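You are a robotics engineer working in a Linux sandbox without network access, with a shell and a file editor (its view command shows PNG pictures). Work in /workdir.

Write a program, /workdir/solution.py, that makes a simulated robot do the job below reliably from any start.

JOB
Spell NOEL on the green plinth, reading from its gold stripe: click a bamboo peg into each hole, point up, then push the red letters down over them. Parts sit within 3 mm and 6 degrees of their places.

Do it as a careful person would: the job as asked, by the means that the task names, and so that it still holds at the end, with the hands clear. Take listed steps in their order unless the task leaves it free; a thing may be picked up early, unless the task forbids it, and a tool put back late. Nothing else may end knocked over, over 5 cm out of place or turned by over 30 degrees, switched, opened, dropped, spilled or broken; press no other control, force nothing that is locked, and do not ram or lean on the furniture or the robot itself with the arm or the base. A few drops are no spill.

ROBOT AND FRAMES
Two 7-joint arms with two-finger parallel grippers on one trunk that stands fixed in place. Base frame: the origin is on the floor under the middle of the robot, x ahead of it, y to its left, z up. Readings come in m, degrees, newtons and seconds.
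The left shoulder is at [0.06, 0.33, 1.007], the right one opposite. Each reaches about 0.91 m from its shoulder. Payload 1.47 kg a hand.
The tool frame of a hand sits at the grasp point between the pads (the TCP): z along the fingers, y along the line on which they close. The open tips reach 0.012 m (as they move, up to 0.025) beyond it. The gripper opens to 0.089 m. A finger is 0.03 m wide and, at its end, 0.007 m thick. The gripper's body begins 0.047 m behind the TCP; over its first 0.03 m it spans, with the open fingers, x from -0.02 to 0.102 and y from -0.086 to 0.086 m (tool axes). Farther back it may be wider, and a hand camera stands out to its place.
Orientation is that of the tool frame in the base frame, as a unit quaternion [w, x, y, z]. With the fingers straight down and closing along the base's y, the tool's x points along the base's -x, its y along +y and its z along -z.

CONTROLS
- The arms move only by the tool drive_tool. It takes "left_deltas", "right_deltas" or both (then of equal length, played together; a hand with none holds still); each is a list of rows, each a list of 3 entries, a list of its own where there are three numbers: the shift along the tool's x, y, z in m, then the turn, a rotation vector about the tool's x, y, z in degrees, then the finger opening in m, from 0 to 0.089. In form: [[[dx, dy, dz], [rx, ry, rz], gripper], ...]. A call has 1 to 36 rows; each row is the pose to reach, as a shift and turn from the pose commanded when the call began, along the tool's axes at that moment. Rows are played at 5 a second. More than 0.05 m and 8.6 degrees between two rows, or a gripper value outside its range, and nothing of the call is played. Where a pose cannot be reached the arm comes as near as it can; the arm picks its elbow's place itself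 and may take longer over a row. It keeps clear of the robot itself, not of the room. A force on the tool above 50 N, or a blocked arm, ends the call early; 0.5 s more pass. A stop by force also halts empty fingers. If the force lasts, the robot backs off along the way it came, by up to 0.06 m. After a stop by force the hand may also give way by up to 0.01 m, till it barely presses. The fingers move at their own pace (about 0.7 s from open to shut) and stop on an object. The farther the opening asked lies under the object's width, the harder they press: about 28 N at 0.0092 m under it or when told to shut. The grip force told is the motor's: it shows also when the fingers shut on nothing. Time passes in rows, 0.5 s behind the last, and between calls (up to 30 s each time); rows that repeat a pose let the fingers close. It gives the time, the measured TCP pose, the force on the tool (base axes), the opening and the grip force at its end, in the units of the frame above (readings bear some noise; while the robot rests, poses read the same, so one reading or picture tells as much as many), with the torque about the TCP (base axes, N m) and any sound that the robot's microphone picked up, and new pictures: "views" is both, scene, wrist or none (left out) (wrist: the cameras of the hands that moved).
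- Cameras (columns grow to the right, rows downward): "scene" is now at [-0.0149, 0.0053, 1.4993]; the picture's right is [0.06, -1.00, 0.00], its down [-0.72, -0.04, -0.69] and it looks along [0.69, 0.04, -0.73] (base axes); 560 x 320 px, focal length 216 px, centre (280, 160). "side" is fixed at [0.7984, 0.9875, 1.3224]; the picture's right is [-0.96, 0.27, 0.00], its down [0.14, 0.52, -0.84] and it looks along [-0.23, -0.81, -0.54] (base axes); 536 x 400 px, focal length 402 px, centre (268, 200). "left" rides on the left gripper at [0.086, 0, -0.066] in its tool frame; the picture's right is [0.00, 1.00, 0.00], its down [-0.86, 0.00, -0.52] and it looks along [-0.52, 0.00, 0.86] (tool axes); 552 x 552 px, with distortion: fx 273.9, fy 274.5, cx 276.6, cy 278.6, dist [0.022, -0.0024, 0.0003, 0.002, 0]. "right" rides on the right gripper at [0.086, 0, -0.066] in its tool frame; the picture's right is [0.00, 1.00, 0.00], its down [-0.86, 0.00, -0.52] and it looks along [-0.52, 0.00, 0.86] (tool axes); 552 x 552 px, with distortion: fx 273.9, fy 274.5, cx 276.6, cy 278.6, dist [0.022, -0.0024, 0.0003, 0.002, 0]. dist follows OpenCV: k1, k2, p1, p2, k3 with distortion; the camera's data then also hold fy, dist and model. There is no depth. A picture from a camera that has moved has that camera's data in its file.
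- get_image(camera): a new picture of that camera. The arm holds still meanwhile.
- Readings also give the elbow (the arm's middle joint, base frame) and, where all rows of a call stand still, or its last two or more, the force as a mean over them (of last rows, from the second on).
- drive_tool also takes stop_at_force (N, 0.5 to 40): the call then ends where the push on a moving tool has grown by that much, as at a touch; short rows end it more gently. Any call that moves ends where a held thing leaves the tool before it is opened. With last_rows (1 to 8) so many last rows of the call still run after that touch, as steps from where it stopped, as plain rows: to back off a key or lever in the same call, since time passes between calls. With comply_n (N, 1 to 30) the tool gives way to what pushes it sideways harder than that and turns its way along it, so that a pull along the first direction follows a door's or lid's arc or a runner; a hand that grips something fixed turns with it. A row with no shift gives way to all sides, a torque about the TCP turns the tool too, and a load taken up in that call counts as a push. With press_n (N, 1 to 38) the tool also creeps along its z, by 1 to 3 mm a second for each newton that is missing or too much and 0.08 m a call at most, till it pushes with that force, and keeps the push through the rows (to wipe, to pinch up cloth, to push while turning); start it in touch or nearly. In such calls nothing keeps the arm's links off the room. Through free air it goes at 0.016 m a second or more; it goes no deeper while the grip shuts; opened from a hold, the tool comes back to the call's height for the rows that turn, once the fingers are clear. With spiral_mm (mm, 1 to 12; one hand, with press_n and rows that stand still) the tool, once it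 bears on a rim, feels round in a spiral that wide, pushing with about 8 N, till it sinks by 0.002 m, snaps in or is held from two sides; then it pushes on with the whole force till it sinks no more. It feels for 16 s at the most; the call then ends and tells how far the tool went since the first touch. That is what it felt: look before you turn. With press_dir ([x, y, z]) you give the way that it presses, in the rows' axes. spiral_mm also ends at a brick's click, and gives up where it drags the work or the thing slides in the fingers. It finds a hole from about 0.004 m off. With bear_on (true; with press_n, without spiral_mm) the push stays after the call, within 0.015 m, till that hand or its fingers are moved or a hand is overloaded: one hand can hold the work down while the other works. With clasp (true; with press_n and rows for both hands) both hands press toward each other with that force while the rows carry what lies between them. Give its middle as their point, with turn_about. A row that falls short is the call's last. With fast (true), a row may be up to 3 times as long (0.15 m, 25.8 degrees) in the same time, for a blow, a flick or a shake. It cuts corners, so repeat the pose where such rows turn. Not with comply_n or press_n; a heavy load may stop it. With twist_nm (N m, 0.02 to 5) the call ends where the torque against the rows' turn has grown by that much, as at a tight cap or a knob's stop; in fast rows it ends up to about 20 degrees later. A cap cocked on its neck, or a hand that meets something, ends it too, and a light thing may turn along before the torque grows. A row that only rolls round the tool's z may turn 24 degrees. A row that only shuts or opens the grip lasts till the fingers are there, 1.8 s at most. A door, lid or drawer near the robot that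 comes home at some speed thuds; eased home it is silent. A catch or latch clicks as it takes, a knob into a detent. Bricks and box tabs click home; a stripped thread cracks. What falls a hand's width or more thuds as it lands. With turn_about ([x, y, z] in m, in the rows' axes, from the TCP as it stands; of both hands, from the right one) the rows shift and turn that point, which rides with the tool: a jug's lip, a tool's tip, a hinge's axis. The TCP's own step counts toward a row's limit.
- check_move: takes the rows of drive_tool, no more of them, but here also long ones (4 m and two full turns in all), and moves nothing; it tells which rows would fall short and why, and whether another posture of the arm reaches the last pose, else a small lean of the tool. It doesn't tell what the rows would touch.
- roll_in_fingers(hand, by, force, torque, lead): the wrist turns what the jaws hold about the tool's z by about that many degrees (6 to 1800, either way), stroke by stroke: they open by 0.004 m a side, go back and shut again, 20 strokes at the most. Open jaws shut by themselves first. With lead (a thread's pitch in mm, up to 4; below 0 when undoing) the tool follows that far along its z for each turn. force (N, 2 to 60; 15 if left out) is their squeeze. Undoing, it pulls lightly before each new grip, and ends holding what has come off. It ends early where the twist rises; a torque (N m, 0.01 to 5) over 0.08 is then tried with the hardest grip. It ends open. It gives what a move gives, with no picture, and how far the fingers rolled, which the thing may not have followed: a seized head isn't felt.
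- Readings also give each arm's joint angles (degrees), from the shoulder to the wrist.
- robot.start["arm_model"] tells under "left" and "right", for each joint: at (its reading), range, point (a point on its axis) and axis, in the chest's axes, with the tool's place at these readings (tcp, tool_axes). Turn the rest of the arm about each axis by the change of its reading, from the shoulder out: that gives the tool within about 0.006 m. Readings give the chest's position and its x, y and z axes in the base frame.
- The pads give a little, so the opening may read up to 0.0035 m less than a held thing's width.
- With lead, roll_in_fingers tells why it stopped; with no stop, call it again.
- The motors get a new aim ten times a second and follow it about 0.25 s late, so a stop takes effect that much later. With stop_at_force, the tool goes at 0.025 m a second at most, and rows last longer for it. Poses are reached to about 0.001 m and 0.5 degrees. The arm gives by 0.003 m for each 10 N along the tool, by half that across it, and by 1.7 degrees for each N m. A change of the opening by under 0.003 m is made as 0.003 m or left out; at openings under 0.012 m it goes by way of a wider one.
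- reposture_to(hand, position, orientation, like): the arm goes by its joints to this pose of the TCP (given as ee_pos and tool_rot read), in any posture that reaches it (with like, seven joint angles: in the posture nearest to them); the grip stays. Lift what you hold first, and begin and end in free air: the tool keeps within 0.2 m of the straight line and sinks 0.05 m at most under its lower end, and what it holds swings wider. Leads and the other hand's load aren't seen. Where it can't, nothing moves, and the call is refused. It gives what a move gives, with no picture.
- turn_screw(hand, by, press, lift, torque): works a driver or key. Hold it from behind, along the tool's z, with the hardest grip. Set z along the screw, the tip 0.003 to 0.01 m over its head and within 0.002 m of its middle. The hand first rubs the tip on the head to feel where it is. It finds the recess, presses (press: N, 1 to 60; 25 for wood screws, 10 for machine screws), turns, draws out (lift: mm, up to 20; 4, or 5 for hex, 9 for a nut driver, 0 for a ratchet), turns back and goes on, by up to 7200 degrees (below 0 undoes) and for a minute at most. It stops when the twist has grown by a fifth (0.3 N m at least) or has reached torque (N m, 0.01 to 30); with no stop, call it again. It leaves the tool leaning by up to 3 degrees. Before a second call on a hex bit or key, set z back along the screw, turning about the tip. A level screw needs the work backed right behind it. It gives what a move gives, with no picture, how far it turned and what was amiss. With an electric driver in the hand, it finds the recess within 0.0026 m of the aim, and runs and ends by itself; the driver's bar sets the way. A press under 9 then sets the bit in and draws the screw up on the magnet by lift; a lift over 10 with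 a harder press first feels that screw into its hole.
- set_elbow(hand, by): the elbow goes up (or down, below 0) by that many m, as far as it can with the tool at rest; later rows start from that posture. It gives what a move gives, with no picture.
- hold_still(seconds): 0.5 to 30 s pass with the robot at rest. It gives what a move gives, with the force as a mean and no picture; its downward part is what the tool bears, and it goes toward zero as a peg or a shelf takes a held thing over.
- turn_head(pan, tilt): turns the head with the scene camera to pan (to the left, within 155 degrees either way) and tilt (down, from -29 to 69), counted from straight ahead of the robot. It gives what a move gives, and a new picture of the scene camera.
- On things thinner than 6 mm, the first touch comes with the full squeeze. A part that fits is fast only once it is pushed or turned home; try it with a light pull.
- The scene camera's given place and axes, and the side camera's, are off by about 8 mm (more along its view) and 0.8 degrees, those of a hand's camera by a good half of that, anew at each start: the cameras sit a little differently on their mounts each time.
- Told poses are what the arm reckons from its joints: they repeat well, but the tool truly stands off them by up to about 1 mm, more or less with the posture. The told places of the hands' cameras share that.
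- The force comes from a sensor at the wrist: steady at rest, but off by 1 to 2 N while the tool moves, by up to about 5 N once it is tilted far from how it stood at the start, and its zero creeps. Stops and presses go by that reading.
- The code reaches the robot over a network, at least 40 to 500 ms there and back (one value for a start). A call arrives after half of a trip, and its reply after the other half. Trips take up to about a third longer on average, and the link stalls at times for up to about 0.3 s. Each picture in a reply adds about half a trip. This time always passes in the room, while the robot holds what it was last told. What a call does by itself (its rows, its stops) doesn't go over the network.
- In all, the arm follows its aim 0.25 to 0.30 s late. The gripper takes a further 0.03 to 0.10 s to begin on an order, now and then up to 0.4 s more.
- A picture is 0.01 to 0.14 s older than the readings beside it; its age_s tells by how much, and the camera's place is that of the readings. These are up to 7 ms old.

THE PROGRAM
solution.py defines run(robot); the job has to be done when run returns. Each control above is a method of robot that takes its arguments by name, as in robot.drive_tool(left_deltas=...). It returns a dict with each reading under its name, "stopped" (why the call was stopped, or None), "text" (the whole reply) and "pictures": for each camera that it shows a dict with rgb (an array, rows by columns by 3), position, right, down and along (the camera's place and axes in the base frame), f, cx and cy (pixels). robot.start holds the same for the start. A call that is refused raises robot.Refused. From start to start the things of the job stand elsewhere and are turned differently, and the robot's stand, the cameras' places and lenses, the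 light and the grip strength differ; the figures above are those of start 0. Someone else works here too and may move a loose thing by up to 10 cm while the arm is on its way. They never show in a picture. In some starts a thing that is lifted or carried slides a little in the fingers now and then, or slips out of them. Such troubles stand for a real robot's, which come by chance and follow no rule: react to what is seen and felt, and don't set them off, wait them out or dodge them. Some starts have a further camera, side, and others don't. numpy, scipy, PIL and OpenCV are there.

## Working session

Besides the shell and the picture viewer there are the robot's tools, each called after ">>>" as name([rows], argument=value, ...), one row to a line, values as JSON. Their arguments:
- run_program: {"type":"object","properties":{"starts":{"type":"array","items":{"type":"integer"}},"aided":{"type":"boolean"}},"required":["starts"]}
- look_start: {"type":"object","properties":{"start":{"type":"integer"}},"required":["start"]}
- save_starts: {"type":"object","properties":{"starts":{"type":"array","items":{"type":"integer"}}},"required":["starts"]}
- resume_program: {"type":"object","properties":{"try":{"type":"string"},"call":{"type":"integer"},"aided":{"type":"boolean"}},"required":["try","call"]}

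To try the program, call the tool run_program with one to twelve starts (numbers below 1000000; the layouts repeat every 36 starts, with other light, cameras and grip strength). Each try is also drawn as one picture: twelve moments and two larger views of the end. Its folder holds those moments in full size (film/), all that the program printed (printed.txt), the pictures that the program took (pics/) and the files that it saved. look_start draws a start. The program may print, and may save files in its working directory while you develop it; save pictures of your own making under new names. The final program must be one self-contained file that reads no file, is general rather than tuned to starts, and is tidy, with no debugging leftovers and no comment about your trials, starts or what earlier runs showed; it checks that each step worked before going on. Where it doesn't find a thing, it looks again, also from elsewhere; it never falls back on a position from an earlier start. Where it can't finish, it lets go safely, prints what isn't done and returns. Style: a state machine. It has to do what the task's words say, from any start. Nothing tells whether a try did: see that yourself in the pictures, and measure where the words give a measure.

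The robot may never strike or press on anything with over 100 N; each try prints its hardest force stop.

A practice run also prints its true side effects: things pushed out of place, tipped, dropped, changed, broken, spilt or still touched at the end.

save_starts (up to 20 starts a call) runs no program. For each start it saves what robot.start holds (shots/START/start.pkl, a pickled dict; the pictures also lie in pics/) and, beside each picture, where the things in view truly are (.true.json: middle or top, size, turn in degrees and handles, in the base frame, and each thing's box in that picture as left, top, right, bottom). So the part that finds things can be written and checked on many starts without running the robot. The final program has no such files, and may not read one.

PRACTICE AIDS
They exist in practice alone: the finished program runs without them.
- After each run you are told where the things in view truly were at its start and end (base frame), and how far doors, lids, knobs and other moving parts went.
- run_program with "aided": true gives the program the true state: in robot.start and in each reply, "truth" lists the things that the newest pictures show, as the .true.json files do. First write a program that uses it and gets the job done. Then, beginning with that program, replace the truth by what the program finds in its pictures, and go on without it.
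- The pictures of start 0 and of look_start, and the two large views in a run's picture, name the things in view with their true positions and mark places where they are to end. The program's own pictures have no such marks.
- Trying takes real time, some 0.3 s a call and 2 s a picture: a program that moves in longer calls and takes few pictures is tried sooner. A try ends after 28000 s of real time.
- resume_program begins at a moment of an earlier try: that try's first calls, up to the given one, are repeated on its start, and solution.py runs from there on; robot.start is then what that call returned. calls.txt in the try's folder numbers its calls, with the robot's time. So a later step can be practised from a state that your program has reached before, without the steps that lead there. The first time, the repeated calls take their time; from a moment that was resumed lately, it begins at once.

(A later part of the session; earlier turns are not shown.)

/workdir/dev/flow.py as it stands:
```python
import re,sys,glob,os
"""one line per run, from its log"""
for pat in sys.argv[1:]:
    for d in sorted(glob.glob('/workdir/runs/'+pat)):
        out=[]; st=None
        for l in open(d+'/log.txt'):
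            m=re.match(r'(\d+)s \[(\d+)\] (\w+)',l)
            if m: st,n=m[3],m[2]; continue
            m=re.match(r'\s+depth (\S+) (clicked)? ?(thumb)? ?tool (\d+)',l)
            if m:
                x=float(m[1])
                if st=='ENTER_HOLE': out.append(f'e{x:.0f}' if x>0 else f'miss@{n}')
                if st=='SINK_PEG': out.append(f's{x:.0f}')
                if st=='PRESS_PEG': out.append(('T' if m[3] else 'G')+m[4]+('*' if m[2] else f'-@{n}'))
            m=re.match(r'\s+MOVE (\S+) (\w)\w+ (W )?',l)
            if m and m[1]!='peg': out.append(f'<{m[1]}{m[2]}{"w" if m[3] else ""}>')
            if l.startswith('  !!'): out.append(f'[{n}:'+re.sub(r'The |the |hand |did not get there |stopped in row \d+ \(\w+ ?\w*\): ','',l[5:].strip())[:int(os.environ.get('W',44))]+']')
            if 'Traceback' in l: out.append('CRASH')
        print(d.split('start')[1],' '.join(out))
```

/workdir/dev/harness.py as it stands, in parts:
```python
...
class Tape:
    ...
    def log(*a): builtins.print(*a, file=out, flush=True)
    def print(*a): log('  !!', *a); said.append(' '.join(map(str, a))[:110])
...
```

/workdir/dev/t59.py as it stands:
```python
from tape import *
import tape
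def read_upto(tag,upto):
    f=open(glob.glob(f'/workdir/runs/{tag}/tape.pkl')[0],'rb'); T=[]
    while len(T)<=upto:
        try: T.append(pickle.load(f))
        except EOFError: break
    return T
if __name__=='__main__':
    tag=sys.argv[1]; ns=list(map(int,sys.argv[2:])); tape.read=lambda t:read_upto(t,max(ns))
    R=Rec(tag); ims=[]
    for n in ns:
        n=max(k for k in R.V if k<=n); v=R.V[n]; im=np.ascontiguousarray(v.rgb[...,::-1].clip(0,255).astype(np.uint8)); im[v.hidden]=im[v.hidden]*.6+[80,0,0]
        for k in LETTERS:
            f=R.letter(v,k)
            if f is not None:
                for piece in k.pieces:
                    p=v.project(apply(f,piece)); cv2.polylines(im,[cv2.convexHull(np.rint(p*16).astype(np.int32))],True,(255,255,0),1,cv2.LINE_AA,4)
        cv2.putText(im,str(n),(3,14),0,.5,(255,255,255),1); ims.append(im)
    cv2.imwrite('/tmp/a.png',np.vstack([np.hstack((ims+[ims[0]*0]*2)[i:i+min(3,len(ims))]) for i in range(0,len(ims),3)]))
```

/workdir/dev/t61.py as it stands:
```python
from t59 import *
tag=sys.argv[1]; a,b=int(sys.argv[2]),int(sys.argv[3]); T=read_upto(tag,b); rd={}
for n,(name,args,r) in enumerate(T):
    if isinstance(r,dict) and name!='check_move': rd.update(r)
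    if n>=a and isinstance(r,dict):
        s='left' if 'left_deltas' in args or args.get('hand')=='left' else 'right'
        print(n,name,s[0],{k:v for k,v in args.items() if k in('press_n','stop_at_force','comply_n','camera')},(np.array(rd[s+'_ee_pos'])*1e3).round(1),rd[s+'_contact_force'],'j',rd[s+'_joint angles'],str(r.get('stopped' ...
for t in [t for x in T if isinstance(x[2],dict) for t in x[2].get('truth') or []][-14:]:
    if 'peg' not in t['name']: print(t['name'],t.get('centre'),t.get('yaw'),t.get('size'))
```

>>> run_program(starts=[21,25,34,1,19,24,27,28,30,4,6,8], aided=true)

```text
start 21: the program ran to its end; ended at 968 s after 491 calls; force stops 0; side effects: none; picture: runs/030_start21/film.png
truly, at the start (base frame, m): tall letter n middle [0.705, -0.284, 0.807], turned -98.0 degrees; tall letter o middle [0.641, 0.247, 0.807], turned 56.0 degrees; tall letter e middle [0.721, -0.096, 0.807], turned 89.0 degrees; tall letter l middle [0.712, 0.309, 0.807], turned -79.0 degrees; bamboo peg middle [0.675, 0.15, 0.771], turned -90.0 degrees; bamboo peg middle [0.675, 0.11, 0.771], turned -90.0 degrees; bamboo peg middle [0.675, 0.07, 0.771], turned -90.0 degrees; bamboo peg middle [0.675, 0.03, 0.771], turned -90.0 degrees; bamboo peg middle [0.675, -0.01, 0.771], turned -90.0 degrees; bamboo peg middle [0.675, -0.05, 0.771], turned -90.0 degrees; bamboo peg middle [0.675, -0.09, 0.771], turned -90.0 degrees; sign kit board middle [0.735, 0.03, 0.752], turned -90.0 degrees
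truly, at the end (base frame, m): tall letter n middle [0.795, 0.152, 0.831], turned -90.0 degrees; tall letter o middle [0.795, 0.07, 0.831], turned -88.0 degrees; tall letter e middle [0.795, -0.012, 0.831], turned -90.0 degrees; tall letter l middle [0.796, -0.094, 0.831], turned -90.0 degrees; bamboo peg middle [0.795, 0.177, 0.776], turned -117.0 degrees; bamboo peg middle [0.795, 0.127, 0.777], turned -87.0 degrees; bamboo peg middle [0.795, 0.07, 0.776], turned -86.0 degrees; bamboo peg middle [0.795, 0.008, 0.777], turned -86.0 degrees; bamboo peg middle [0.795, -0.024, 0.777], turned -163.0 degrees; bamboo peg middle [0.796, -0.072, 0.777], turned -93.0 degrees; bamboo peg middle [0.796, -0.113, 0.776], turned -73.0 degrees
t=968 calls=491 PUSH_LETTER: the left hand did not get there (out of reach) | There is no way on with the N as it sits in the fingers. | The L has slid in the fingers. | NOEL stands on its pegs.

start 25: the program ran to its end; ended at 708 s after 399 calls; force stops 0; side effects: none; picture: runs/030_start25/film.png
truly, at the start (base frame, m): tall letter n middle [0.619, -0.145, 0.807], turned 4.0 degrees; tall letter o middle [0.52, 0.576, 0.775], turned -94.0 degrees; tall letter e middle [0.647, -0.312, 0.755], turned -14.0 degrees; tall letter l middle [0.558, 0.402, 0.807], turned 88.0 degrees; bamboo peg middle [0.525, 0.25, 0.771], turned -90.0 degrees; bamboo peg middle [0.525, 0.21, 0.771], turned -90.0 degrees; bamboo peg middle [0.525, 0.17, 0.771], turned -90.0 degrees; bamboo peg middle [0.525, 0.13, 0.771], turned -90.0 degrees; bamboo peg middle [0.525, 0.09, 0.771], turned -90.0 degrees; bamboo peg middle [0.525, 0.05, 0.771], turned -90.0 degrees; bamboo peg middle [0.525, 0.01, 0.771], turned -90.0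 degrees; sign kit board middle [0.585, 0.13, 0.752], turned -90.0 degrees; sign plinth middle [0.645, 0.13, 0.764], turned -90.0 degrees; foam number three middle [0.858, -0.155, 0.762], turned 114.0 degrees
truly, at the end (base frame, m): tall letter n middle [0.644, 0.253, 0.831], turned -90.0 degrees; tall letter o middle [0.644, 0.171, 0.831], turned -90.0 degrees; tall letter e middle [0.645, 0.089, 0.831], turned -90.0 degrees; tall letter l middle [0.645, 0.007, 0.831], turned -90.0 degrees; bamboo peg middle [0.645, 0.278, 0.776], turned -89.0 degrees; bamboo peg middle [0.645, 0.228, 0.776], turned -89.0 degrees; bamboo peg middle [0.645, 0.171, 0.776], turned -86.0 degrees; bamboo peg middle [0.645, 0.109, 0.777], turned -90.0 degrees; bamboo peg middle [0.645, 0.077, 0.776], turned -74.0 degrees; bamboo peg middle [0.645, 0.029, 0.777], turned -90.0 degrees; bamboo peg middle [0.645, -0.012, 0.777], turned -91.0 degrees
truly, parts that move: second pink pin box lid turns from 0 (shut) to 95 (open) degrees: -0 at the start, -0 to -0 on the way, -0 at the end
t=708 calls=399 CARRY: forced drop | NOEL stands on its pegs.

start 34: the program ran to its end; ended at 920 s after 512 calls; force stops 0; side effects: none; picture: runs/030_start34/film.png
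truly, at the start (base frame, m): tall letter n middle [0.578, -0.07, 0.807], turned 71.0 degrees; tall letter o middle [0.586, 0.383, 0.807], turned 125.0 degrees; tall letter e middle [0.673, 0.008, 0.807], turned 105.0 degrees; tall letter l middle [0.679, 0.373, 0.807], turned -162.0 degrees; bamboo peg middle [0.625, 0.2, 0.771], turned -90.0 degrees; bamboo peg middle [0.625, 0.16, 0.771], turned -90.0 degrees; bamboo peg middle [0.625, 0.12, 0.771], turned -90.0 degrees; bamboo peg middle [0.625, 0.08, 0.771], turned -90.0 degrees; bamboo peg middle [0.625, 0.04, 0.771], turned -90.0 degrees; bamboo peg middle [0.625, 0.0, 0.771], turned -90.0 degrees; bamboo peg middle [0.625, -0.04, 0.771], turned -90.0 degrees; sign kit board middle [0.685, 0.08, 0.752], turned -90.0 degrees; sign plinth middle [0.745, 0.08, 0.764], turned -90.0 degrees
truly, at the end (base frame, m): tall letter n middle [0.744, 0.201, 0.831], turned -90.0 degrees; tall letter o middle [0.744, 0.12, 0.831], turned 90.0 degrees; tall letter e middle [0.744, 0.037, 0.831], turned -90.0 degrees; tall letter l middle [0.744, -0.044, 0.831], turned -90.0 degrees; bamboo peg middle [0.744, 0.227, 0.776], turned -89.0 degrees; bamboo peg middle [0.744, 0.177, 0.776], turned -89.0 degrees; bamboo peg middle [0.744, 0.12, 0.777], turned -86.0 degrees; bamboo peg middle [0.744, 0.058, 0.777], turned -90.0 degrees; bamboo peg middle [0.744, 0.026, 0.777], turned -88.0 degrees; bamboo peg middle [0.744, -0.022, 0.777], turned 42.0 degrees; bamboo peg middle [0.744, -0.063, 0.776], turned -76.0 degrees
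t=920 calls=512 Not done: the O does not sit quite right.

start 1: the program ran to its end; ended at 750 s after 451 calls; force stops 0; side effects: none; picture: runs/030_start1/film.png
truly, at the start (base frame, m): tall letter n middle [0.724, -0.32, 0.807], turned 9.0 degrees; tall letter o middle [0.692, 0.259, 0.807], turned 171.0 degrees; tall letter e middle [0.606, -0.282, 0.807], turned 152.0 degrees; tall letter l middle [0.584, 0.381, 0.807], turned 149.0 degrees; bamboo peg middle [0.625, 0.15, 0.771], turned -90.0 degrees; bamboo peg middle [0.625, 0.11, 0.771], turned -90.0 degrees; bamboo peg middle [0.625, 0.07, 0.771], turned -90.0 degrees; bamboo peg middle [0.625, 0.03, 0.771], turned -90.0 degrees; bamboo peg middle [0.625, -0.01, 0.771], turned -90.0 degrees; bamboo peg middle [0.625, -0.05, 0.771], turned -90.0 degrees; bamboo peg middle [0.625, -0.09, 0.771], turned -90.0 degrees
truly, at the end (base frame, m): tall letter n middle [0.744, 0.152, 0.831], turned -90.0 degrees; tall letter o middle [0.744, 0.07, 0.831], turned 89.0 degrees; tall letter e middle [0.744, -0.012, 0.831], turned -90.0 degrees; tall letter l middle [0.744, -0.094, 0.831], turned -90.0 degrees; bamboo peg middle [0.744, 0.177, 0.776], turned -70.0 degrees; bamboo peg middle [0.744, 0.127, 0.776], turned -88.0 degrees; bamboo peg middle [0.744, 0.07, 0.777], turned -88.0 degrees; bamboo peg middle [0.744, 0.008, 0.776], turned -88.0 degrees; bamboo peg middle [0.744, -0.024, 0.776], turned -90.0 degrees; bamboo peg middle [0.744, -0.072, 0.777], turned -92.0 degrees; bamboo peg middle [0.744, -0.113, 0.777], turned -107.0 degrees
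truly, parts that move: second pink pin box lid turns from 0 (shut) to 95 (open) degrees: -0 at the start, -0 to -0 on the way, -0 at the end
t=750 calls=451 Not done: the O does not sit quite right.

start 19: the program ran to its end; ended at 677 s after 368 calls; force stops 0; side effects: none; picture: runs/030_start19/film.png
truly, at the start (base frame, m): tall letter n middle [0.619, -0.156, 0.807], turned -117.0 degrees; tall letter o middle [0.578, 0.195, 0.807], turned 95.0 degrees; tall letter e middle [0.738, -0.23, 0.807], turned -106.0 degrees; tall letter l middle [0.755, 0.388, 0.807], turned 104.0 degrees; bamboo peg middle [0.625, 0.2, 0.771], turned -90.0 degrees; bamboo peg middle [0.625, 0.16, 0.771], turned -90.0 degrees; bamboo peg middle [0.625, 0.12, 0.771], turned -90.0 degrees; bamboo peg middle [0.625, 0.08, 0.771], turned -90.0 degrees; bamboo peg middle [0.625, 0.04, 0.771], turned -90.0 degrees; bamboo peg middle [0.625, 0.0, 0.771], turned -90.0 degrees; bamboo peg middle [0.625, -0.04, 0.771], turned -90.0 degrees; sign kit board middle [0.685, 0.08, 0.752], turned -90.0 degrees; sign plinth middle [0.745, 0.08, 0.764], turned -90.0 degrees
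truly, at the end (base frame, m): tall letter n middle [0.745, 0.202, 0.831], turned -90.0 degrees; tall letter o middle [0.744, 0.12, 0.831], turned 90.0 degrees; tall letter e middle [0.745, 0.038, 0.831], turned -90.0 degrees; tall letter l middle [0.745, -0.044, 0.831], turned -90.0 degrees; bamboo peg middle [0.745, 0.227, 0.776], turned -13.0 degrees; bamboo peg middle [0.745, 0.177, 0.776], turned 3.0 degrees; bamboo peg middle [0.745, 0.12, 0.776], turned -121.0 degrees; bamboo peg middle [0.745, 0.058, 0.776], turned -87.0 degrees; bamboo peg middle [0.745, 0.026, 0.777], turned -60.0 degrees; bamboo peg middle [0.745, -0.022, 0.776], turned -90.0 degrees; bamboo peg middle [0.745, -0.063, 0.776], turned -93.0 degrees
t=677 calls=368 NOEL stands on its pegs.

start 24: the program ran to its end; ended at 801 s after 437 calls; force stops 0; side effects: none; picture: runs/030_start24/film.png
truly, at the start (base frame, m): tall letter n middle [0.787, -0.181, 0.807], turned 136.0 degrees; tall letter o middle [0.676, 0.176, 0.807], turned 76.0 degrees; tall letter e middle [0.701, -0.153, 0.807], turned 171.0 degrees; tall letter l middle [0.666, 0.354, 0.807], turned -100.0 degrees; bamboo peg middle [0.625, 0.25, 0.771], turned -90.0 degrees; bamboo peg middle [0.625, 0.21, 0.771], turned -90.0 degrees; bamboo peg middle [0.625, 0.17, 0.771], turned -90.0 degrees; bamboo peg middle [0.625, 0.13, 0.771], turned -90.0 degrees; bamboo peg middle [0.625, 0.09, 0.771], turned -90.0 degrees; bamboo peg middle [0.625, 0.05, 0.771], turned -90.0 degrees; bamboo peg middle [0.625, 0.01, 0.771], turned -90.0 degrees; sign kit board middle [0.685, 0.13, 0.752], turned -90.0 degrees
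truly, at the end (base frame, m): tall letter n middle [0.744, 0.253, 0.831], turned -90.0 degrees; tall letter o middle [0.744, 0.171, 0.831], turned 89.0 degrees; tall letter e middle [0.744, 0.089, 0.831], turned -90.0 degrees; tall letter l middle [0.744, 0.006, 0.831], turned -90.0 degrees; bamboo peg middle [0.744, 0.278, 0.776], turned -88.0 degrees; bamboo peg middle [0.744, 0.228, 0.777], turned -103.0 degrees; bamboo peg middle [0.744, 0.171, 0.777], turned -79.0 degrees; bamboo peg middle [0.744, 0.109, 0.776], turned -102.0 degrees; bamboo peg middle [0.744, 0.077, 0.776], turned -90.0 degrees; bamboo peg middle [0.744, 0.029, 0.776], turned -87.0 degrees; bamboo peg middle [0.744, -0.012, 0.776], turned -94.0 degrees
t=801 calls=437 CARRY: forced drop | NOEL stands on its pegs.

start 27: the program ran to its end; ended at 783 s after 456 calls; force stops 0; side effects: none; picture: runs/030_start27/film.png
truly, at the start (base frame, m): tall letter n middle [0.581, -0.277, 0.807], turned -46.0 degrees; tall letter o middle [0.629, 0.133, 0.807], turned -92.0 degrees; tall letter e middle [0.701, -0.281, 0.807], turned 35.0 degrees; tall letter l middle [0.632, 0.271, 0.807], turned 127.0 degrees; bamboo peg middle [0.575, 0.15, 0.771], turned -90.0 degrees; bamboo peg middle [0.575, 0.11, 0.771], turned -90.0 degrees; bamboo peg middle [0.575, 0.07, 0.771], turned -90.0 degrees; bamboo peg middle [0.575, 0.03, 0.771], turned -90.0 degrees; bamboo peg middle [0.575, -0.01, 0.771], turned -90.0 degrees; bamboo peg middle [0.575, -0.05, 0.771], turned -90.0 degrees; bamboo peg middle [0.575, -0.09, 0.771], turned -90.0 degrees; sign kit board middle [0.635, 0.03, 0.752], turned -90.0 degrees; sign plinth middle [0.695, 0.03, 0.764], turned -90.0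 degrees
truly, at the end (base frame, m): tall letter n middle [0.694, 0.153, 0.831], turned -90.0 degrees; tall letter o middle [0.694, 0.071, 0.831], turned -90.0 degrees; tall letter e middle [0.694, -0.011, 0.831], turned -90.0 degrees; tall letter l middle [0.694, -0.093, 0.831], turned -90.0 degrees; bamboo peg middle [0.694, 0.178, 0.776], turned 170.0 degrees; bamboo peg middle [0.694, 0.128, 0.776], turned -86.0 degrees; bamboo peg middle [0.694, 0.071, 0.777], turned -73.0 degrees; bamboo peg middle [0.694, 0.009, 0.776], turned -89.0 degrees; bamboo peg middle [0.694, -0.023, 0.776], turned -89.0 degrees; bamboo peg middle [0.694, -0.071, 0.776], turned -74.0 degrees; bamboo peg middle [0.694, -0.112, 0.776], turned -92.0 degrees
truly, parts that move: second pink pin box lid turns from 0 (shut) to 95 (open) degrees: -0 at the start, -0 to -0 on the way, -0 at the end
t=783 calls=456 The N has slid in the fingers. | LET_GO: the right hand did not get there (out of reach) | The L has slid in the fingers. | The L has slid in the fingers. | Not done: the O does not sit quite right.

start 28: the program ran to its end; ended at 722 s after 431 calls; force stops 0; side effects: none; picture: runs/030_start28/film.png
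truly, at the start (base frame, m): tall letter n middle [0.547, -0.178, 0.807], turned 176.0 degrees; tall letter o middle [0.47, 0.28, 0.807], turned -89.0 degrees; tall letter e middle [0.698, -0.149, 0.807], turned 5.0 degrees; tall letter l middle [0.499, 0.439, 0.807], turned 4.0 degrees; bamboo peg middle [0.525, 0.25, 0.771], turned -90.0 degrees; bamboo peg middle [0.525, 0.21, 0.771], turned -90.0 degrees; bamboo peg middle [0.525, 0.17, 0.771], turned -90.0 degrees; bamboo peg middle [0.525, 0.13, 0.771], turned -90.0 degrees; bamboo peg middle [0.525, 0.09, 0.771], turned -90.0 degrees; bamboo peg middle [0.525, 0.05, 0.771], turned -90.0 degrees; bamboo peg middle [0.525, 0.01, 0.771], turned -90.0 degrees; sign kit board middle [0.585, 0.13, 0.752], turned -90.0 degrees; sign plinth middle [0.645, 0.13, 0.764], turned -90.0 degrees
truly, at the end (base frame, m): tall letter n middle [0.645, 0.252, 0.831], turned -90.0 degrees; tall letter o middle [0.645, 0.17, 0.831], turned -90.0 degrees; tall letter e middle [0.645, 0.088, 0.831], turned -90.0 degrees; tall letter l middle [0.646, 0.006, 0.831], turned -90.0 degrees; bamboo peg middle [0.645, 0.277, 0.776], turned -89.0 degrees; bamboo peg middle [0.645, 0.227, 0.776], turned -90.0 degrees; bamboo peg middle [0.645, 0.17, 0.777], turned -89.0 degrees; bamboo peg middle [0.645, 0.108, 0.776], turned -89.0 degrees; bamboo peg middle [0.645, 0.076, 0.777], turned -88.0 degrees; bamboo peg middle [0.646, 0.028, 0.776], turned -89.0 degrees; bamboo peg middle [0.646, -0.013, 0.776], turned -89.0 degrees
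t=722 calls=431 The L has slid in the fingers. | PUSH_LETTER: the right hand did not get there (out of reach) | There is no way on with the E as it sits in the fingers. | PUT_AWAY: the right hand did not get there (out of reach) | NOEL stands on its pegs.

start 30: the program ran to its end; ended at 717 s after 349 calls; force stops 0; side effects: none; picture: runs/030_start30/film.png
truly, at the start (base frame, m): tall letter n middle [0.719, -0.061, 0.807], turned 150.0 degrees; tall letter o middle [0.756, 0.549, 0.807], turned 47.0 degrees; tall letter e middle [0.652, -0.163, 0.807], turned -115.0 degrees; tall letter l middle [0.765, 0.477, 0.807], turned 8.0 degrees; bamboo peg middle [0.625, 0.3, 0.771], turned -90.0 degrees; bamboo peg middle [0.625, 0.26, 0.771], turned -90.0 degrees; bamboo peg middle [0.625, 0.22, 0.771], turned -90.0 degrees; bamboo peg middle [0.625, 0.18, 0.771], turned -90.0 degrees; bamboo peg middle [0.625, 0.14, 0.771], turned -90.0 degrees; bamboo peg middle [0.625, 0.1, 0.771], turned -90.0 degrees; bamboo peg middle [0.625, 0.06, 0.771], turned -90.0 degrees
truly, at the end (base frame, m): tall letter n middle [0.745, 0.304, 0.831], turned -90.0 degrees; tall letter o middle [0.745, 0.222, 0.831], turned -90.0 degrees; tall letter e middle [0.745, 0.14, 0.831], turned -90.0 degrees; tall letter l middle [0.745, 0.057, 0.831], turned -90.0 degrees; bamboo peg middle [0.745, 0.329, 0.776], turned -90.0 degrees; bamboo peg middle [0.745, 0.279, 0.776], turned -90.0 degrees; bamboo peg middle [0.745, 0.222, 0.776], turned -89.0 degrees; bamboo peg middle [0.745, 0.16, 0.776], turned -89.0 degrees; bamboo peg middle [0.745, 0.128, 0.776], turned -88.0 degrees; bamboo peg middle [0.745, 0.08, 0.776], turned -89.0 degrees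; bamboo peg middle [0.745, 0.039, 0.776], turned -89.0 degrees
t=717 calls=349 NOEL stands on its pegs.

start 4: the program ran to its end; ended at 576 s after 350 calls; force stops 0; side effects: none; picture: runs/030_start4/film.png
truly, at the start (base frame, m): tall letter n middle [0.441, 0.011, 0.807], turned -166.0 degrees; tall letter o middle [0.587, 0.404, 0.807], turned 41.0 degrees; tall letter e middle [0.569, -0.058, 0.807], turned 18.0 degrees; tall letter l middle [0.601, 0.472, 0.807], turned 9.0 degrees; bamboo peg middle [0.475, 0.3, 0.771], turned -90.0 degrees; bamboo peg middle [0.475, 0.26, 0.771], turned -90.0 degrees; bamboo peg middle [0.475, 0.22, 0.771], turned -90.0 degrees; bamboo peg middle [0.475, 0.18, 0.771], turned -90.0 degrees; bamboo peg middle [0.475, 0.14, 0.771], turned -90.0 degrees; bamboo peg middle [0.475, 0.1, 0.771], turned -90.0 degrees; bamboo peg middle [0.475, 0.06, 0.771], turned -90.0 degrees; sign kit board middle [0.535, 0.18, 0.752], turned -90.0 degrees; sign plinth middle [0.595, 0.18, 0.764], turned -90.0 degrees
truly, at the end (base frame, m): tall letter n middle [0.594, 0.302, 0.831], turned -90.0 degrees; tall letter o middle [0.594, 0.22, 0.831], turned 90.0 degrees; tall letter e middle [0.594, 0.138, 0.831], turned -90.0 degrees; tall letter l middle [0.594, 0.056, 0.831], turned -90.0 degrees; bamboo peg middle [0.594, 0.327, 0.776], turned -75.0 degrees; bamboo peg middle [0.594, 0.277, 0.776], turned -89.0 degrees; bamboo peg middle [0.594, 0.22, 0.776], turned -88.0 degrees; bamboo peg middle [0.594, 0.158, 0.776], turned -86.0 degrees; bamboo peg middle [0.594, 0.126, 0.776], turned -88.0 degrees; bamboo peg middle [0.595, 0.078, 0.776], turned -89.0 degrees; bamboo peg middle [0.595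, 0.037, 0.776], turned -89.0 degrees
t=576 calls=350 NOEL stands on its pegs.

start 6: the program ran to its end; ended at 796 s after 389 calls; force stops 0; side effects: none; picture: runs/030_start6/film.png
truly, at the start (base frame, m): tall letter n middle [0.479, 0.071, 0.807], turned 94.0 degrees; tall letter o middle [0.548, 0.377, 0.807], turned -125.0 degrees; tall letter e middle [0.569, -0.217, 0.807], turned 143.0 degrees; tall letter l middle [0.631, 0.426, 0.807], turned 132.0 degrees; bamboo peg middle [0.525, 0.25, 0.771], turned -90.0 degrees; bamboo peg middle [0.525, 0.21, 0.771], turned -90.0 degrees; bamboo peg middle [0.525, 0.17, 0.771], turned -90.0 degrees; bamboo peg middle [0.525, 0.13, 0.771], turned -90.0 degrees; bamboo peg middle [0.525, 0.09, 0.771], turned -90.0 degrees; bamboo peg middle [0.525, 0.05, 0.771], turned -90.0 degrees; bamboo peg middle [0.525, 0.01, 0.771], turned -90.0 degrees; sign kit board middle [0.585, 0.13, 0.752], turned -90.0 degrees; sign plinth middle [0.645, 0.13, 0.764], turned -90.0 degrees
truly, at the end (base frame, m): tall letter n middle [0.644, 0.254, 0.831], turned -90.0 degrees; tall letter o middle [0.644, 0.172, 0.831], turned -89.0 degrees; tall letter e middle [0.644, 0.09, 0.831], turned -90.0 degrees; tall letter l middle [0.644, 0.008, 0.831], turned -90.0 degrees; bamboo peg middle [0.644, 0.279, 0.776], turned -88.0 degrees; bamboo peg middle [0.644, 0.229, 0.776], turned -84.0 degrees; bamboo peg middle [0.644, 0.172, 0.776], turned -88.0 degrees; bamboo peg middle [0.644, 0.11, 0.776], turned -90.0 degrees; bamboo peg middle [0.644, 0.078, 0.776], turned -45.0 degrees; bamboo peg middle [0.644, 0.03, 0.777], turned -59.0 degrees; bamboo peg middle [0.644, -0.011, 0.777], turned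 -28.0 degrees
t=796 calls=389 CARRY: the left hand did not get there (stopped in row 8 (left hand): the held thing left the tool; the comman | NOEL stands on its pegs.

start 8: the program ran to its end; ended at 571 s after 343 calls; force stops 0; side effects: none; picture: runs/030_start8/film.png
truly, at the start (base frame, m): tall letter n middle [0.493, -0.049, 0.807], turned -139.0 degrees; tall letter o middle [0.469, 0.479, 0.807], turned 91.0 degrees; tall letter e middle [0.664, -0.1, 0.807], turned 130.0 degrees; tall letter l middle [0.535, 0.494, 0.807], turned 75.0 degrees; bamboo peg middle [0.525, 0.3, 0.771], turned -90.0 degrees; bamboo peg middle [0.525, 0.26, 0.771], turned -90.0 degrees; bamboo peg middle [0.525, 0.22, 0.771], turned -90.0 degrees; bamboo peg middle [0.525, 0.18, 0.771], turned -90.0 degrees; bamboo peg middle [0.525, 0.14, 0.771], turned -90.0 degrees; bamboo peg middle [0.525, 0.1, 0.771], turned -90.0 degrees; bamboo peg middle [0.525, 0.06, 0.771], turned -90.0 degrees; sign kit board middle [0.585, 0.18, 0.752], turned -90.0 degrees; sign plinth middle [0.645, 0.18, 0.764], turned -90.0 degrees
truly, at the end (base frame, m): tall letter n middle [0.645, 0.302, 0.831], turned -90.0 degrees; tall letter o middle [0.645, 0.22, 0.831], turned 90.0 degrees; tall letter e middle [0.645, 0.138, 0.831], turned -90.0 degrees; tall letter l middle [0.645, 0.056, 0.831], turned -90.0 degrees; bamboo peg middle [0.645, 0.327, 0.776], turned -90.0 degrees; bamboo peg middle [0.645, 0.277, 0.776], turned -89.0 degrees; bamboo peg middle [0.645, 0.22, 0.776], turned -88.0 degrees; bamboo peg middle [0.645, 0.158, 0.776], turned -87.0 degrees; bamboo peg middle [0.645, 0.126, 0.776], turned -88.0 degrees; bamboo peg middle [0.645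, 0.078, 0.776], turned -89.0 degrees; bamboo peg middle [0.645, 0.037, 0.776], turned -88.0 degrees
t=571 calls=343 CARRY: forced drop | NOEL stands on its pegs.
```

```bash
cd /workdir; W=30 python3 dev/flow.py '030_*' | sed -E 's/e[0-9]+ s[0-9]+ T[0-9]+\* //g' | cut -c1-500; for s in 34 1 27; do echo == $s; awk '/INSPECT_SIGN/{f=1} f' runs/030_start$s/log.txt | grep -E "INSPECT_SIGN|measure O|MOVE|^    O |off" | cut -c1-150 | head -14; done
```

```text
1 <Ol> <Er> [278:SKEW E] <Nrw> <Nl> [316:SKEW N] <Llw> <Lr> <Ol> <Ol> <Ol> [448:Not done: O does not sit quite]
19 <Ol> <Nl> <Er> <Llw> <Lr> [366:NOEL stands on its pegs.]
21 e13 s13 s12 G31-@157 s16 G31* e11 s11 s12 G43* e6 s12 s10 G16* <Er> <Ol> <Nr> <Nl> [350:SKEW N] [352:PUSH_LETTER: left (out of reac] [356:There is no way on with N as i] <Nl> <Llw> <Lr> [422:L has slid in fingers.] <Lr> <Er> <Er> [488:NOEL stands on its pegs.]
24 miss@102 miss@111 miss@118 miss@125 <Ol> [291:SKEW O] <Ll> <Er> [325:FORCED DROP E 11 39] [325:CARRY: forced drop] <Er> <Nrw> <Nl> <Ol> [434:NOEL stands on its pegs.]
25 <Ll> <Nl> <Ol> [289:FORCED DROP O 7 77] [289:CARRY: forced drop] <Ol> <Or> <Erw> <El> [397:NOEL stands on its pegs.]
27 miss@72 <Ol> [261:SKEW O] <Nl> [282:N has slid in fingers.] <Nl> <Er> [311:SKEW E] [318:LET_GO: right (out of reach)] <Ll> [335:L has slid in fingers.] <Ll> <Lr> [357:L has slid in fingers.] <Lr> <Ol> <Ol> <Ol> [452:Not done: O does not sit quite]
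28 <Ol> <Ll> [277:L has slid in fingers.] <Ll> <Nl> <Er> [325:SKEW E] [327:PUSH_LETTER: right (out of rea] [331:There is no way on with E as i] [333:PUT_AWAY: right (out of reach)] <Elw> <El> <Ol> [429:NOEL stands on its pegs.]
30 <Ol> <Ll> <Nl> <Er> <El> [346:NOEL stands on its pegs.]
34 e5 s6 s14 G16* <Nrw> <Er> <Ol> <Nrw> <Nl> <Llw> <Lr> <Er> <Er> <Ol> <Ol> <Ol> [510:Not done: O does not sit quite]
4 <Ol> <Nl> <El> <Ll> <Ol> [347:NOEL stands on its pegs.]
6 [79:CARRY: left (held thing left t] miss@99 <Ol> [285:SKEW O] <Nl> <Ll> <El> [341:SKEW E] <Ol> [387:NOEL stands on its pegs.]
8 <Ol> <Nl> [277:SKEW N] <Ll> [291:FORCED DROP L 64 76] [291:CARRY: forced drop] <El> [340:NOEL stands on its pegs.]
== 34
754s [417] INSPECT_SIGN
    measure O misfit 0.009 err [-1.3, -1.3, -0.8] yaw 86/90.0 tilt 1/0
    O [-39.7, -0.8, 54.3] err [-1.3, -1.3, -0.8] yaw 86/90.0 tilt 1/0
    MOVE O left 30/-80 > 30/-80 from [-39.8, -1.6, 54.3] to [-39.8, -1.6, 54.3] lean 0 rows 1
    off [0.2, -0.2, 0.1] [0.8, 0.6, 2.6] w 29.9
    measure O misfit 0.004 err [-0.9, -2.1, 0.2] yaw 90/90.0 tilt 3/0
798s [444] INSPECT_SIGN
    measure O misfit 0.008 err [-1.4, -1.5, -0.5] yaw 86/90.0 tilt 1/0
    O [-39.5, -1.9, 54.6] err [-1.4, -1.5, -0.5] yaw 86/90.0 tilt 1/0
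    MOVE O left 30/-80 > 30/-80 from [-39.8, -2.7, 54.6] to [-39.8, -2.7, 54.6] lean 0 rows 1
    off [1.6, -0.5, -0.4] [0.5, 0.8, 2.1] w 29.9
    measure O misfit 0.002 err [-1.1, -2.0, 0.3] yaw 89/89.0 tilt 2/0
846s [472] INSPECT_SIGN
    measure O misfit 0.009 err [-1.2, -2.0, -0.8] yaw 85/89.0 tilt 1/0
== 1
607s [360] INSPECT_SIGN
    measure O misfit 0.011 err [-1.1, -0.2, 0.1] yaw -93/90.0 tilt 2/0
    O [-40.0, -1.7, 55.2] err [-1.1, -0.2, 0.1] yaw -93/90.0 tilt 2/0
    MOVE O left 30/-76 > 30/-76 from [-40.5, -3.7, 55.1] to [-40.5, -3.7, 55.1] lean 0 rows 1
    off [2.0, -1.2, -1.1] [1.4, -2.7, 2.2] w 30.1
    measure O misfit 0.003 err [0.6, -1.5, 1.3] yaw -90/90.0 tilt 2/0
649s [385] INSPECT_SIGN
    measure O misfit 0.013 err [-0.7, -0.8, -0.5] yaw -94/90.0 tilt 1/0
    O [-39.4, -2.3, 54.6] err [-0.7, -0.8, -0.5] yaw -94/90.0 tilt 1/0
    MOVE O left 30/-76 > 30/-76 from [-39.5, -3.5, 54.6] to [-39.5, -3.5, 54.6] lean 0 rows 1
    off [1.7, -1.3, -0.4] [2.6, -2.6, 2.3] w 30.1
    measure O misfit 0.003 err [0.6, -1.1, 1.2] yaw -90/90.0 tilt 2/0
690s [412] INSPECT_SIGN
    measure O misfit 0.013 err [-2.1, -0.4, -0.0] yaw -94/90.0 tilt 2/0
== 27
647s [370] INSPECT_SIGN
    measure O misfit 0.007 err [-0.7, 0.9, 0.7] yaw 75/-101.0 tilt 1/0
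    O [-40.1, -1.0, 54.8] err [-0.7, 0.9, 0.7] yaw 75/-101.0 tilt 1/0
    MOVE O left 15/-71 > 15/-71 from [-40.7, -1.2, 54.8] to [-40.7, -1.2, 54.8] lean 0 rows 1
    off [0.6, -0.5, -0.2] [0.9, 0.2, 3.4] w 30.0
    measure O misfit 0.016 err [5.9, 1.9, -0.7] yaw 90/-90.0 tilt 7/0
686s [395] INSPECT_SIGN
    measure O misfit 0.008 err [-1.2, 1.5, 0.7] yaw 86/-90.0 tilt 2/0
    O [-40.7, -1.5, 54.9] err [-1.2, 1.5, 0.7] yaw 86/-90.0 tilt 2/0
    MOVE O left 15/-71 > 15/-71 from [-41.2, -2.9, 54.9] to [-41.2, -2.9, 54.9] lean 0 rows 1
    off [1.8, -0.2, -0.7] [1.3, -0.9, 2.7] w 30.0
    measure O misfit 0.003 err [0.2, 2.9, 0.2] yaw 91/-90.0 tilt 1/0
726s [421] INSPECT_SIGN
    measure O misfit 0.007 err [-1.0, 1.6, 0.5] yaw 86/-90.0 tilt 2/0
```

```bash
cd /workdir && awk '/\[9[0-9]\] CHOOSE/{f=1} f{print} /\[14[0-9]\] /{if(f)exit}' runs/030_start24/log.txt | cut -c1-150 | grep -v "drive_tool {'stopped': 'row" | head -50; grep -n "plinth" runs/030_start24/log.txt | head -1; cd dev; python3 t61.py 030_start24 101 134 | cut -c1-100 | grep -v tall
```

```text
172s [90] CHOOSE
    MOVE peg left 15/0 > 15/-2 from [-40.0, -120.0, 14.0] to [-41.0, 0.0, 26.0] lean 0 rows 11
172s [90] APPROACH
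    measure peg misfit None err [-0.1, 0.4, 0.2] tilt 0/0
181s [96] GRIP
    w 8.1
186s [99] CARRY
191s [101] CHECK_GRIP
191s [101] AIM_PEG
    aimed err [-1.8, -0.6, -1.5] tilt 0/0
191s [102] ENTER_HOLE
    depth -12.1   tool 15 err [-1.1, -1.5, 0.3] tilt 0/3
209s [110] AIM_PEG
    aimed err [-4.0, -0.7, 0.3] tilt 0/3
209s [111] ENTER_HOLE
    depth -10.8   tool 15 err [-3.8, -0.1, 0.0] tilt 0/3
225s [117] AIM_PEG
    aimed err [2.0, -1.7, -0.0] tilt 0/3
225s [118] ENTER_HOLE
    depth -10.7   tool 15 err [1.5, -1.6, -0.1] tilt 0/4
240s [124] AIM_PEG
    aimed err [-2.2, -3.7, -0.1] tilt 0/4
240s [125] ENTER_HOLE
    depth -10.6   tool 15 err [-1.5, -4.4, -0.2] tilt 0/4
257s [133] AIM_PEG
    aimed err [0.1, 1.4, -0.2] tilt 0/4
257s [134] ENTER_HOLE
    depth 5.1   tool 15 err [0.4, 1.7, 0.1] tilt 0/5
270s [138] SINK_PEG
    depth 13.3   tool 14 err [-0.8, 2.3, -0.1] tilt 1/0
287s [144] LET_GO
3:    plinth [744.7, 129.9, 776.2] -90.26 pegs 7 [0.745, 0.13, 0.764]
101 drive_tool l {} [745.2 171.2 831.4] [0.2, -0.3, 0.2] j [1.8, 44.8, 15.0, 80.8, -14.5, 40.9, 6.0]
102 get_image r {'camera': 'left'} [ 618.6 -291.1  974.3] [0.1, 0.0, -0.2] j [7.8, 6.1, -12.4, 116.2
103 drive_tool l {} [745.3 170.5 824.8] [0.4, 0.1, 0.5] j [1.9, 45.5, 14.8, 80.9, -14.6, 40.2, 6.1] 
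104 drive_tool l {'stop_at_force': 3} [746.3 170.2 818.8] [0.2, 0.0, 0.6] j [2.1, 46.2, 14.7, 80.7, 
105 drive_tool l {'press_n': 4, 'comply_n': 3} [744.3 172.5 818.4] [1.6, -1.0, 3.7] j [1.8, 45.6, 14
106 hold_still r {} [ 618.6 -291.2  974.3] [0.1, 0.3, -0.3] j [7.8, 6.1, -12.4, 116.2, 41.3, 46.4, 9
107 drive_tool l {} [742.7 173.  821. ] [0.1, 0.0, -0.1] j [1.7, 45.2, 14.7, 82.1, -14.6, 39.3, 5.5]
108 drive_tool l {} [744.7 171.4 828.5] [0.0, 0.3, -0.6] j [2.1, 45.2, 14.7, 80.5, -14.2, 41.3, 5.9]
109 hold_still r {} [ 618.6 -291.2  974.3] [0.2, 0.3, -0.3] j [7.8, 6.1, -12.4, 116.2, 41.3, 46.4, 9
110 drive_tool l {} [745.9 170.1 830.5] [0.1, 0.3, -0.6] j [2.4, 45.2, 14.5, 80.2, -14.5, 41.4, 5.9]
111 get_image r {'camera': 'left'} [ 618.6 -291.1  974.3] [0.1, 0.2, -0.2] j [7.8, 6.1, -12.4, 116.2
112 drive_tool l {} [749.3 169.1 825.1] [0.2, 0.2, 0.3] j [2.6, 46.4, 14.4, 79.0, -14.6, 41.3, 5.8] 
113 drive_tool l {'stop_at_force': 3} [748.6 170.3 818.5] [0.4, -0.1, 1.1] j [2.5, 46.8, 14.3, 79.5,
114 drive_tool l {'press_n': 4, 'comply_n': 3} [746.  171.2 817.9] [1.4, -0.8, 2.4] j [2.4, 46.2, 14
115 hold_still r {} [ 618.6 -291.2  974.3] [0.0, 0.2, -0.2] j [7.8, 6.1, -12.4, 116.2, 41.3, 46.4, 9
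116 drive_tool l {} [746.3 171.9 821.7] [-0.1, -0.1, 0.2] j [2.4, 45.9, 14.2, 80.3, -14.4, 40.5, 5.7
117 drive_tool l {} [749.2 169.7 828.7] [-0.1, 0.2, 0.0] j [2.6, 46.0, 14.3, 79.1, -14.2, 41.7, 5.6]
118 get_image r {'camera': 'left'} [ 618.6 -291.1  974.3] [0.1, 0.2, -0.3] j [7.8, 6.1, -12.4, 116.2
119 drive_tool l {} [743.1 171.4 822.9] [0.2, 0.4, 0.3] j [2.3, 45.2, 14.2, 81.5, -14.3, 40.1, 5.8] 
120 drive_tool l {'stop_at_force': 3} [743.3 171.4 818.2] [0.3, 0.1, 0.6] j [2.5, 45.7, 14.1, 81.4, 
121 drive_tool l {'press_n': 4, 'comply_n': 3} [740.6 173.2 817.6] [1.3, -0.6, 2.7] j [2.2, 45.0, 14
122 hold_still r {} [ 618.6 -291.1  974.3] [0.2, 0.3, -0.3] j [7.8, 6.1, -12.4, 116.2, 41.3, 46.4, 9
123 drive_tool l {} [739.8 173.6 820.4] [0.1, 0.4, 0.0] j [2.2, 44.7, 14.0, 82.8, -14.2, 39.3, 5.7] 
124 drive_tool l {} [742.6 172.  828.3] [0.7, 0.3, 0.4] j [1.8, 44.6, 14.7, 81.8, -13.6, 40.2, 4.7] 
125 get_image r {'camera': 'left'} [ 618.6 -291.2  974.3] [0.0, 0.3, -0.6] j [7.8, 6.1, -12.4, 116.2
126 drive_tool l {} [746.5 173.9 821.9] [0.4, 0.0, 0.3] j [1.8, 45.8, 14.5, 80.8, -13.7, 40.0, 4.5] 
127 drive_tool l {} [746.4 173.8 821.9] [0.6, 0.1, 0.2] j [1.8, 45.8, 14.5, 80.8, -13.7, 40.0, 4.5] 
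128 drive_tool l {'stop_at_force': 3} [746.9 173.4 817.7] [0.6, 0.2, 0.5] j [1.9, 46.2, 14.4, 80.7, 
129 drive_tool l {'press_n': 4, 'comply_n': 3} [743.2 176.  817.2] [0.8, -0.2, 3.9] j [1.6, 45.4, 14
130 hold_still r {} [ 618.6 -291.1  974.4] [0.2, 0.4, -0.5] j [7.8, 6.1, -12.4, 116.2, 41.3, 46.4, 9
131 drive_tool l {} [742.6 175.9 821. ] [0.3, 0.1, 0.4] j [1.6, 45.0, 14.4, 82.2, -13.5, 39.4, 4.4] 
132 drive_tool l {} [746.2 173.  827.7] [0.1, 0.2, 0.3] j [2.5, 45.3, 13.9, 80.4, -13.7, 41.0, 5.2] 
133 drive_tool l {} [746.3 173.1 827.8] [0.0, 0.3, 0.1] j [2.5, 45.3, 13.9, 80.4, -13.7, 41.0, 5.2] 
134 get_image r {'camera': 'left'} [ 618.6 -291.2  974.3] [0.1, 0.4, -0.5] j [7.8, 6.1, -12.4, 116.2
sign plinth [0.744, 0.13, 0.764] -90.0 [0.35, 0.06, 0.024]
sign kit board [0.685, 0.13, 0.752] -90.0 [0.74, 0.24, 0.024]
foam crumb [0.86, 0.226, 0.741] -150.0 [0.009, 0.004, 0.003]
foam letter b [0.933, 0.106, 0.761] 171.0 [0.076, 0.049, 0.043]
ballpoint pen [0.923, 0.037, 0.744] -180.0 [0.008, 0.009, 0.145]
```

```bash
cd /workdir && cat > dev/t62.py <<'E'
import re,sys,glob,collections
C=collections.Counter()
for pat in sys.argv[1:]:
    for d in sorted(glob.glob('/workdir/runs/'+pat)):
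        st=None; seq=[]; seen=False
        for l in open(d+'/log.txt'):
            m=re.match(r'(\d+)s \[(\d+)\] (\w+)',l)
            if m:
                st=m[3]
                if st=='AIM_PEG': seen=False
                if st in('SINK_PEG','PUT_AWAY') and seq: C[(seq[0],len(seq),st)]+=1; seq=[]
                if st=='ENTER_HOLE': seq.append('aimed' if seen else 'blind')
            if 'locate_hole' in l: seen=True
for k in sorted(C): print(k,C[k])
E
python3 dev/t62.py '02[4-9]_*' '030_*'; grep -h -A3 "AIM_PEG" runs/030_start*/log.txt | grep -B1 aimed | grep -A1 AIM_PEG | grep aimed | cut -c1-60 | head -30
```

```text
    aimed err [2.5, 0.6, -0.7] tilt 0/0
    aimed err [-1.8, -0.6, -1.5] tilt 0/0
    aimed err [-4.0, -0.7, 0.3] tilt 0/3
    aimed err [2.0, -1.7, -0.0] tilt 0/3
    aimed err [-2.2, -3.7, -0.1] tilt 0/4
    aimed err [0.1, 1.4, -0.2] tilt 0/4Traceback (most recent call last):
  File "/workdir/dev/t62.py", line 6, in <module>
    for l in open(d+'/log.txt'):
             ~~~~^^^^^^^^^^^^^^
FileNotFoundError: [Errno 2] No such file or directory: '/workdir/runs/027_start3/log.txt'
```

```bash
cd /workdir && python3 dev/t62.py '02[4569]_*' '030_*'
```

```text
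('aimed', 1, 'PUT_AWAY') 1
('aimed', 1, 'SINK_PEG') 377
('aimed', 2, 'SINK_PEG') 9
('aimed', 3, 'PUT_AWAY') 1
('aimed', 3, 'SINK_PEG') 1
('blind', 1, 'SINK_PEG') 8
('blind', 2, 'SINK_PEG') 1
('blind', 5, 'PUT_AWAY') 3
('blind', 5, 'SINK_PEG') 1
```

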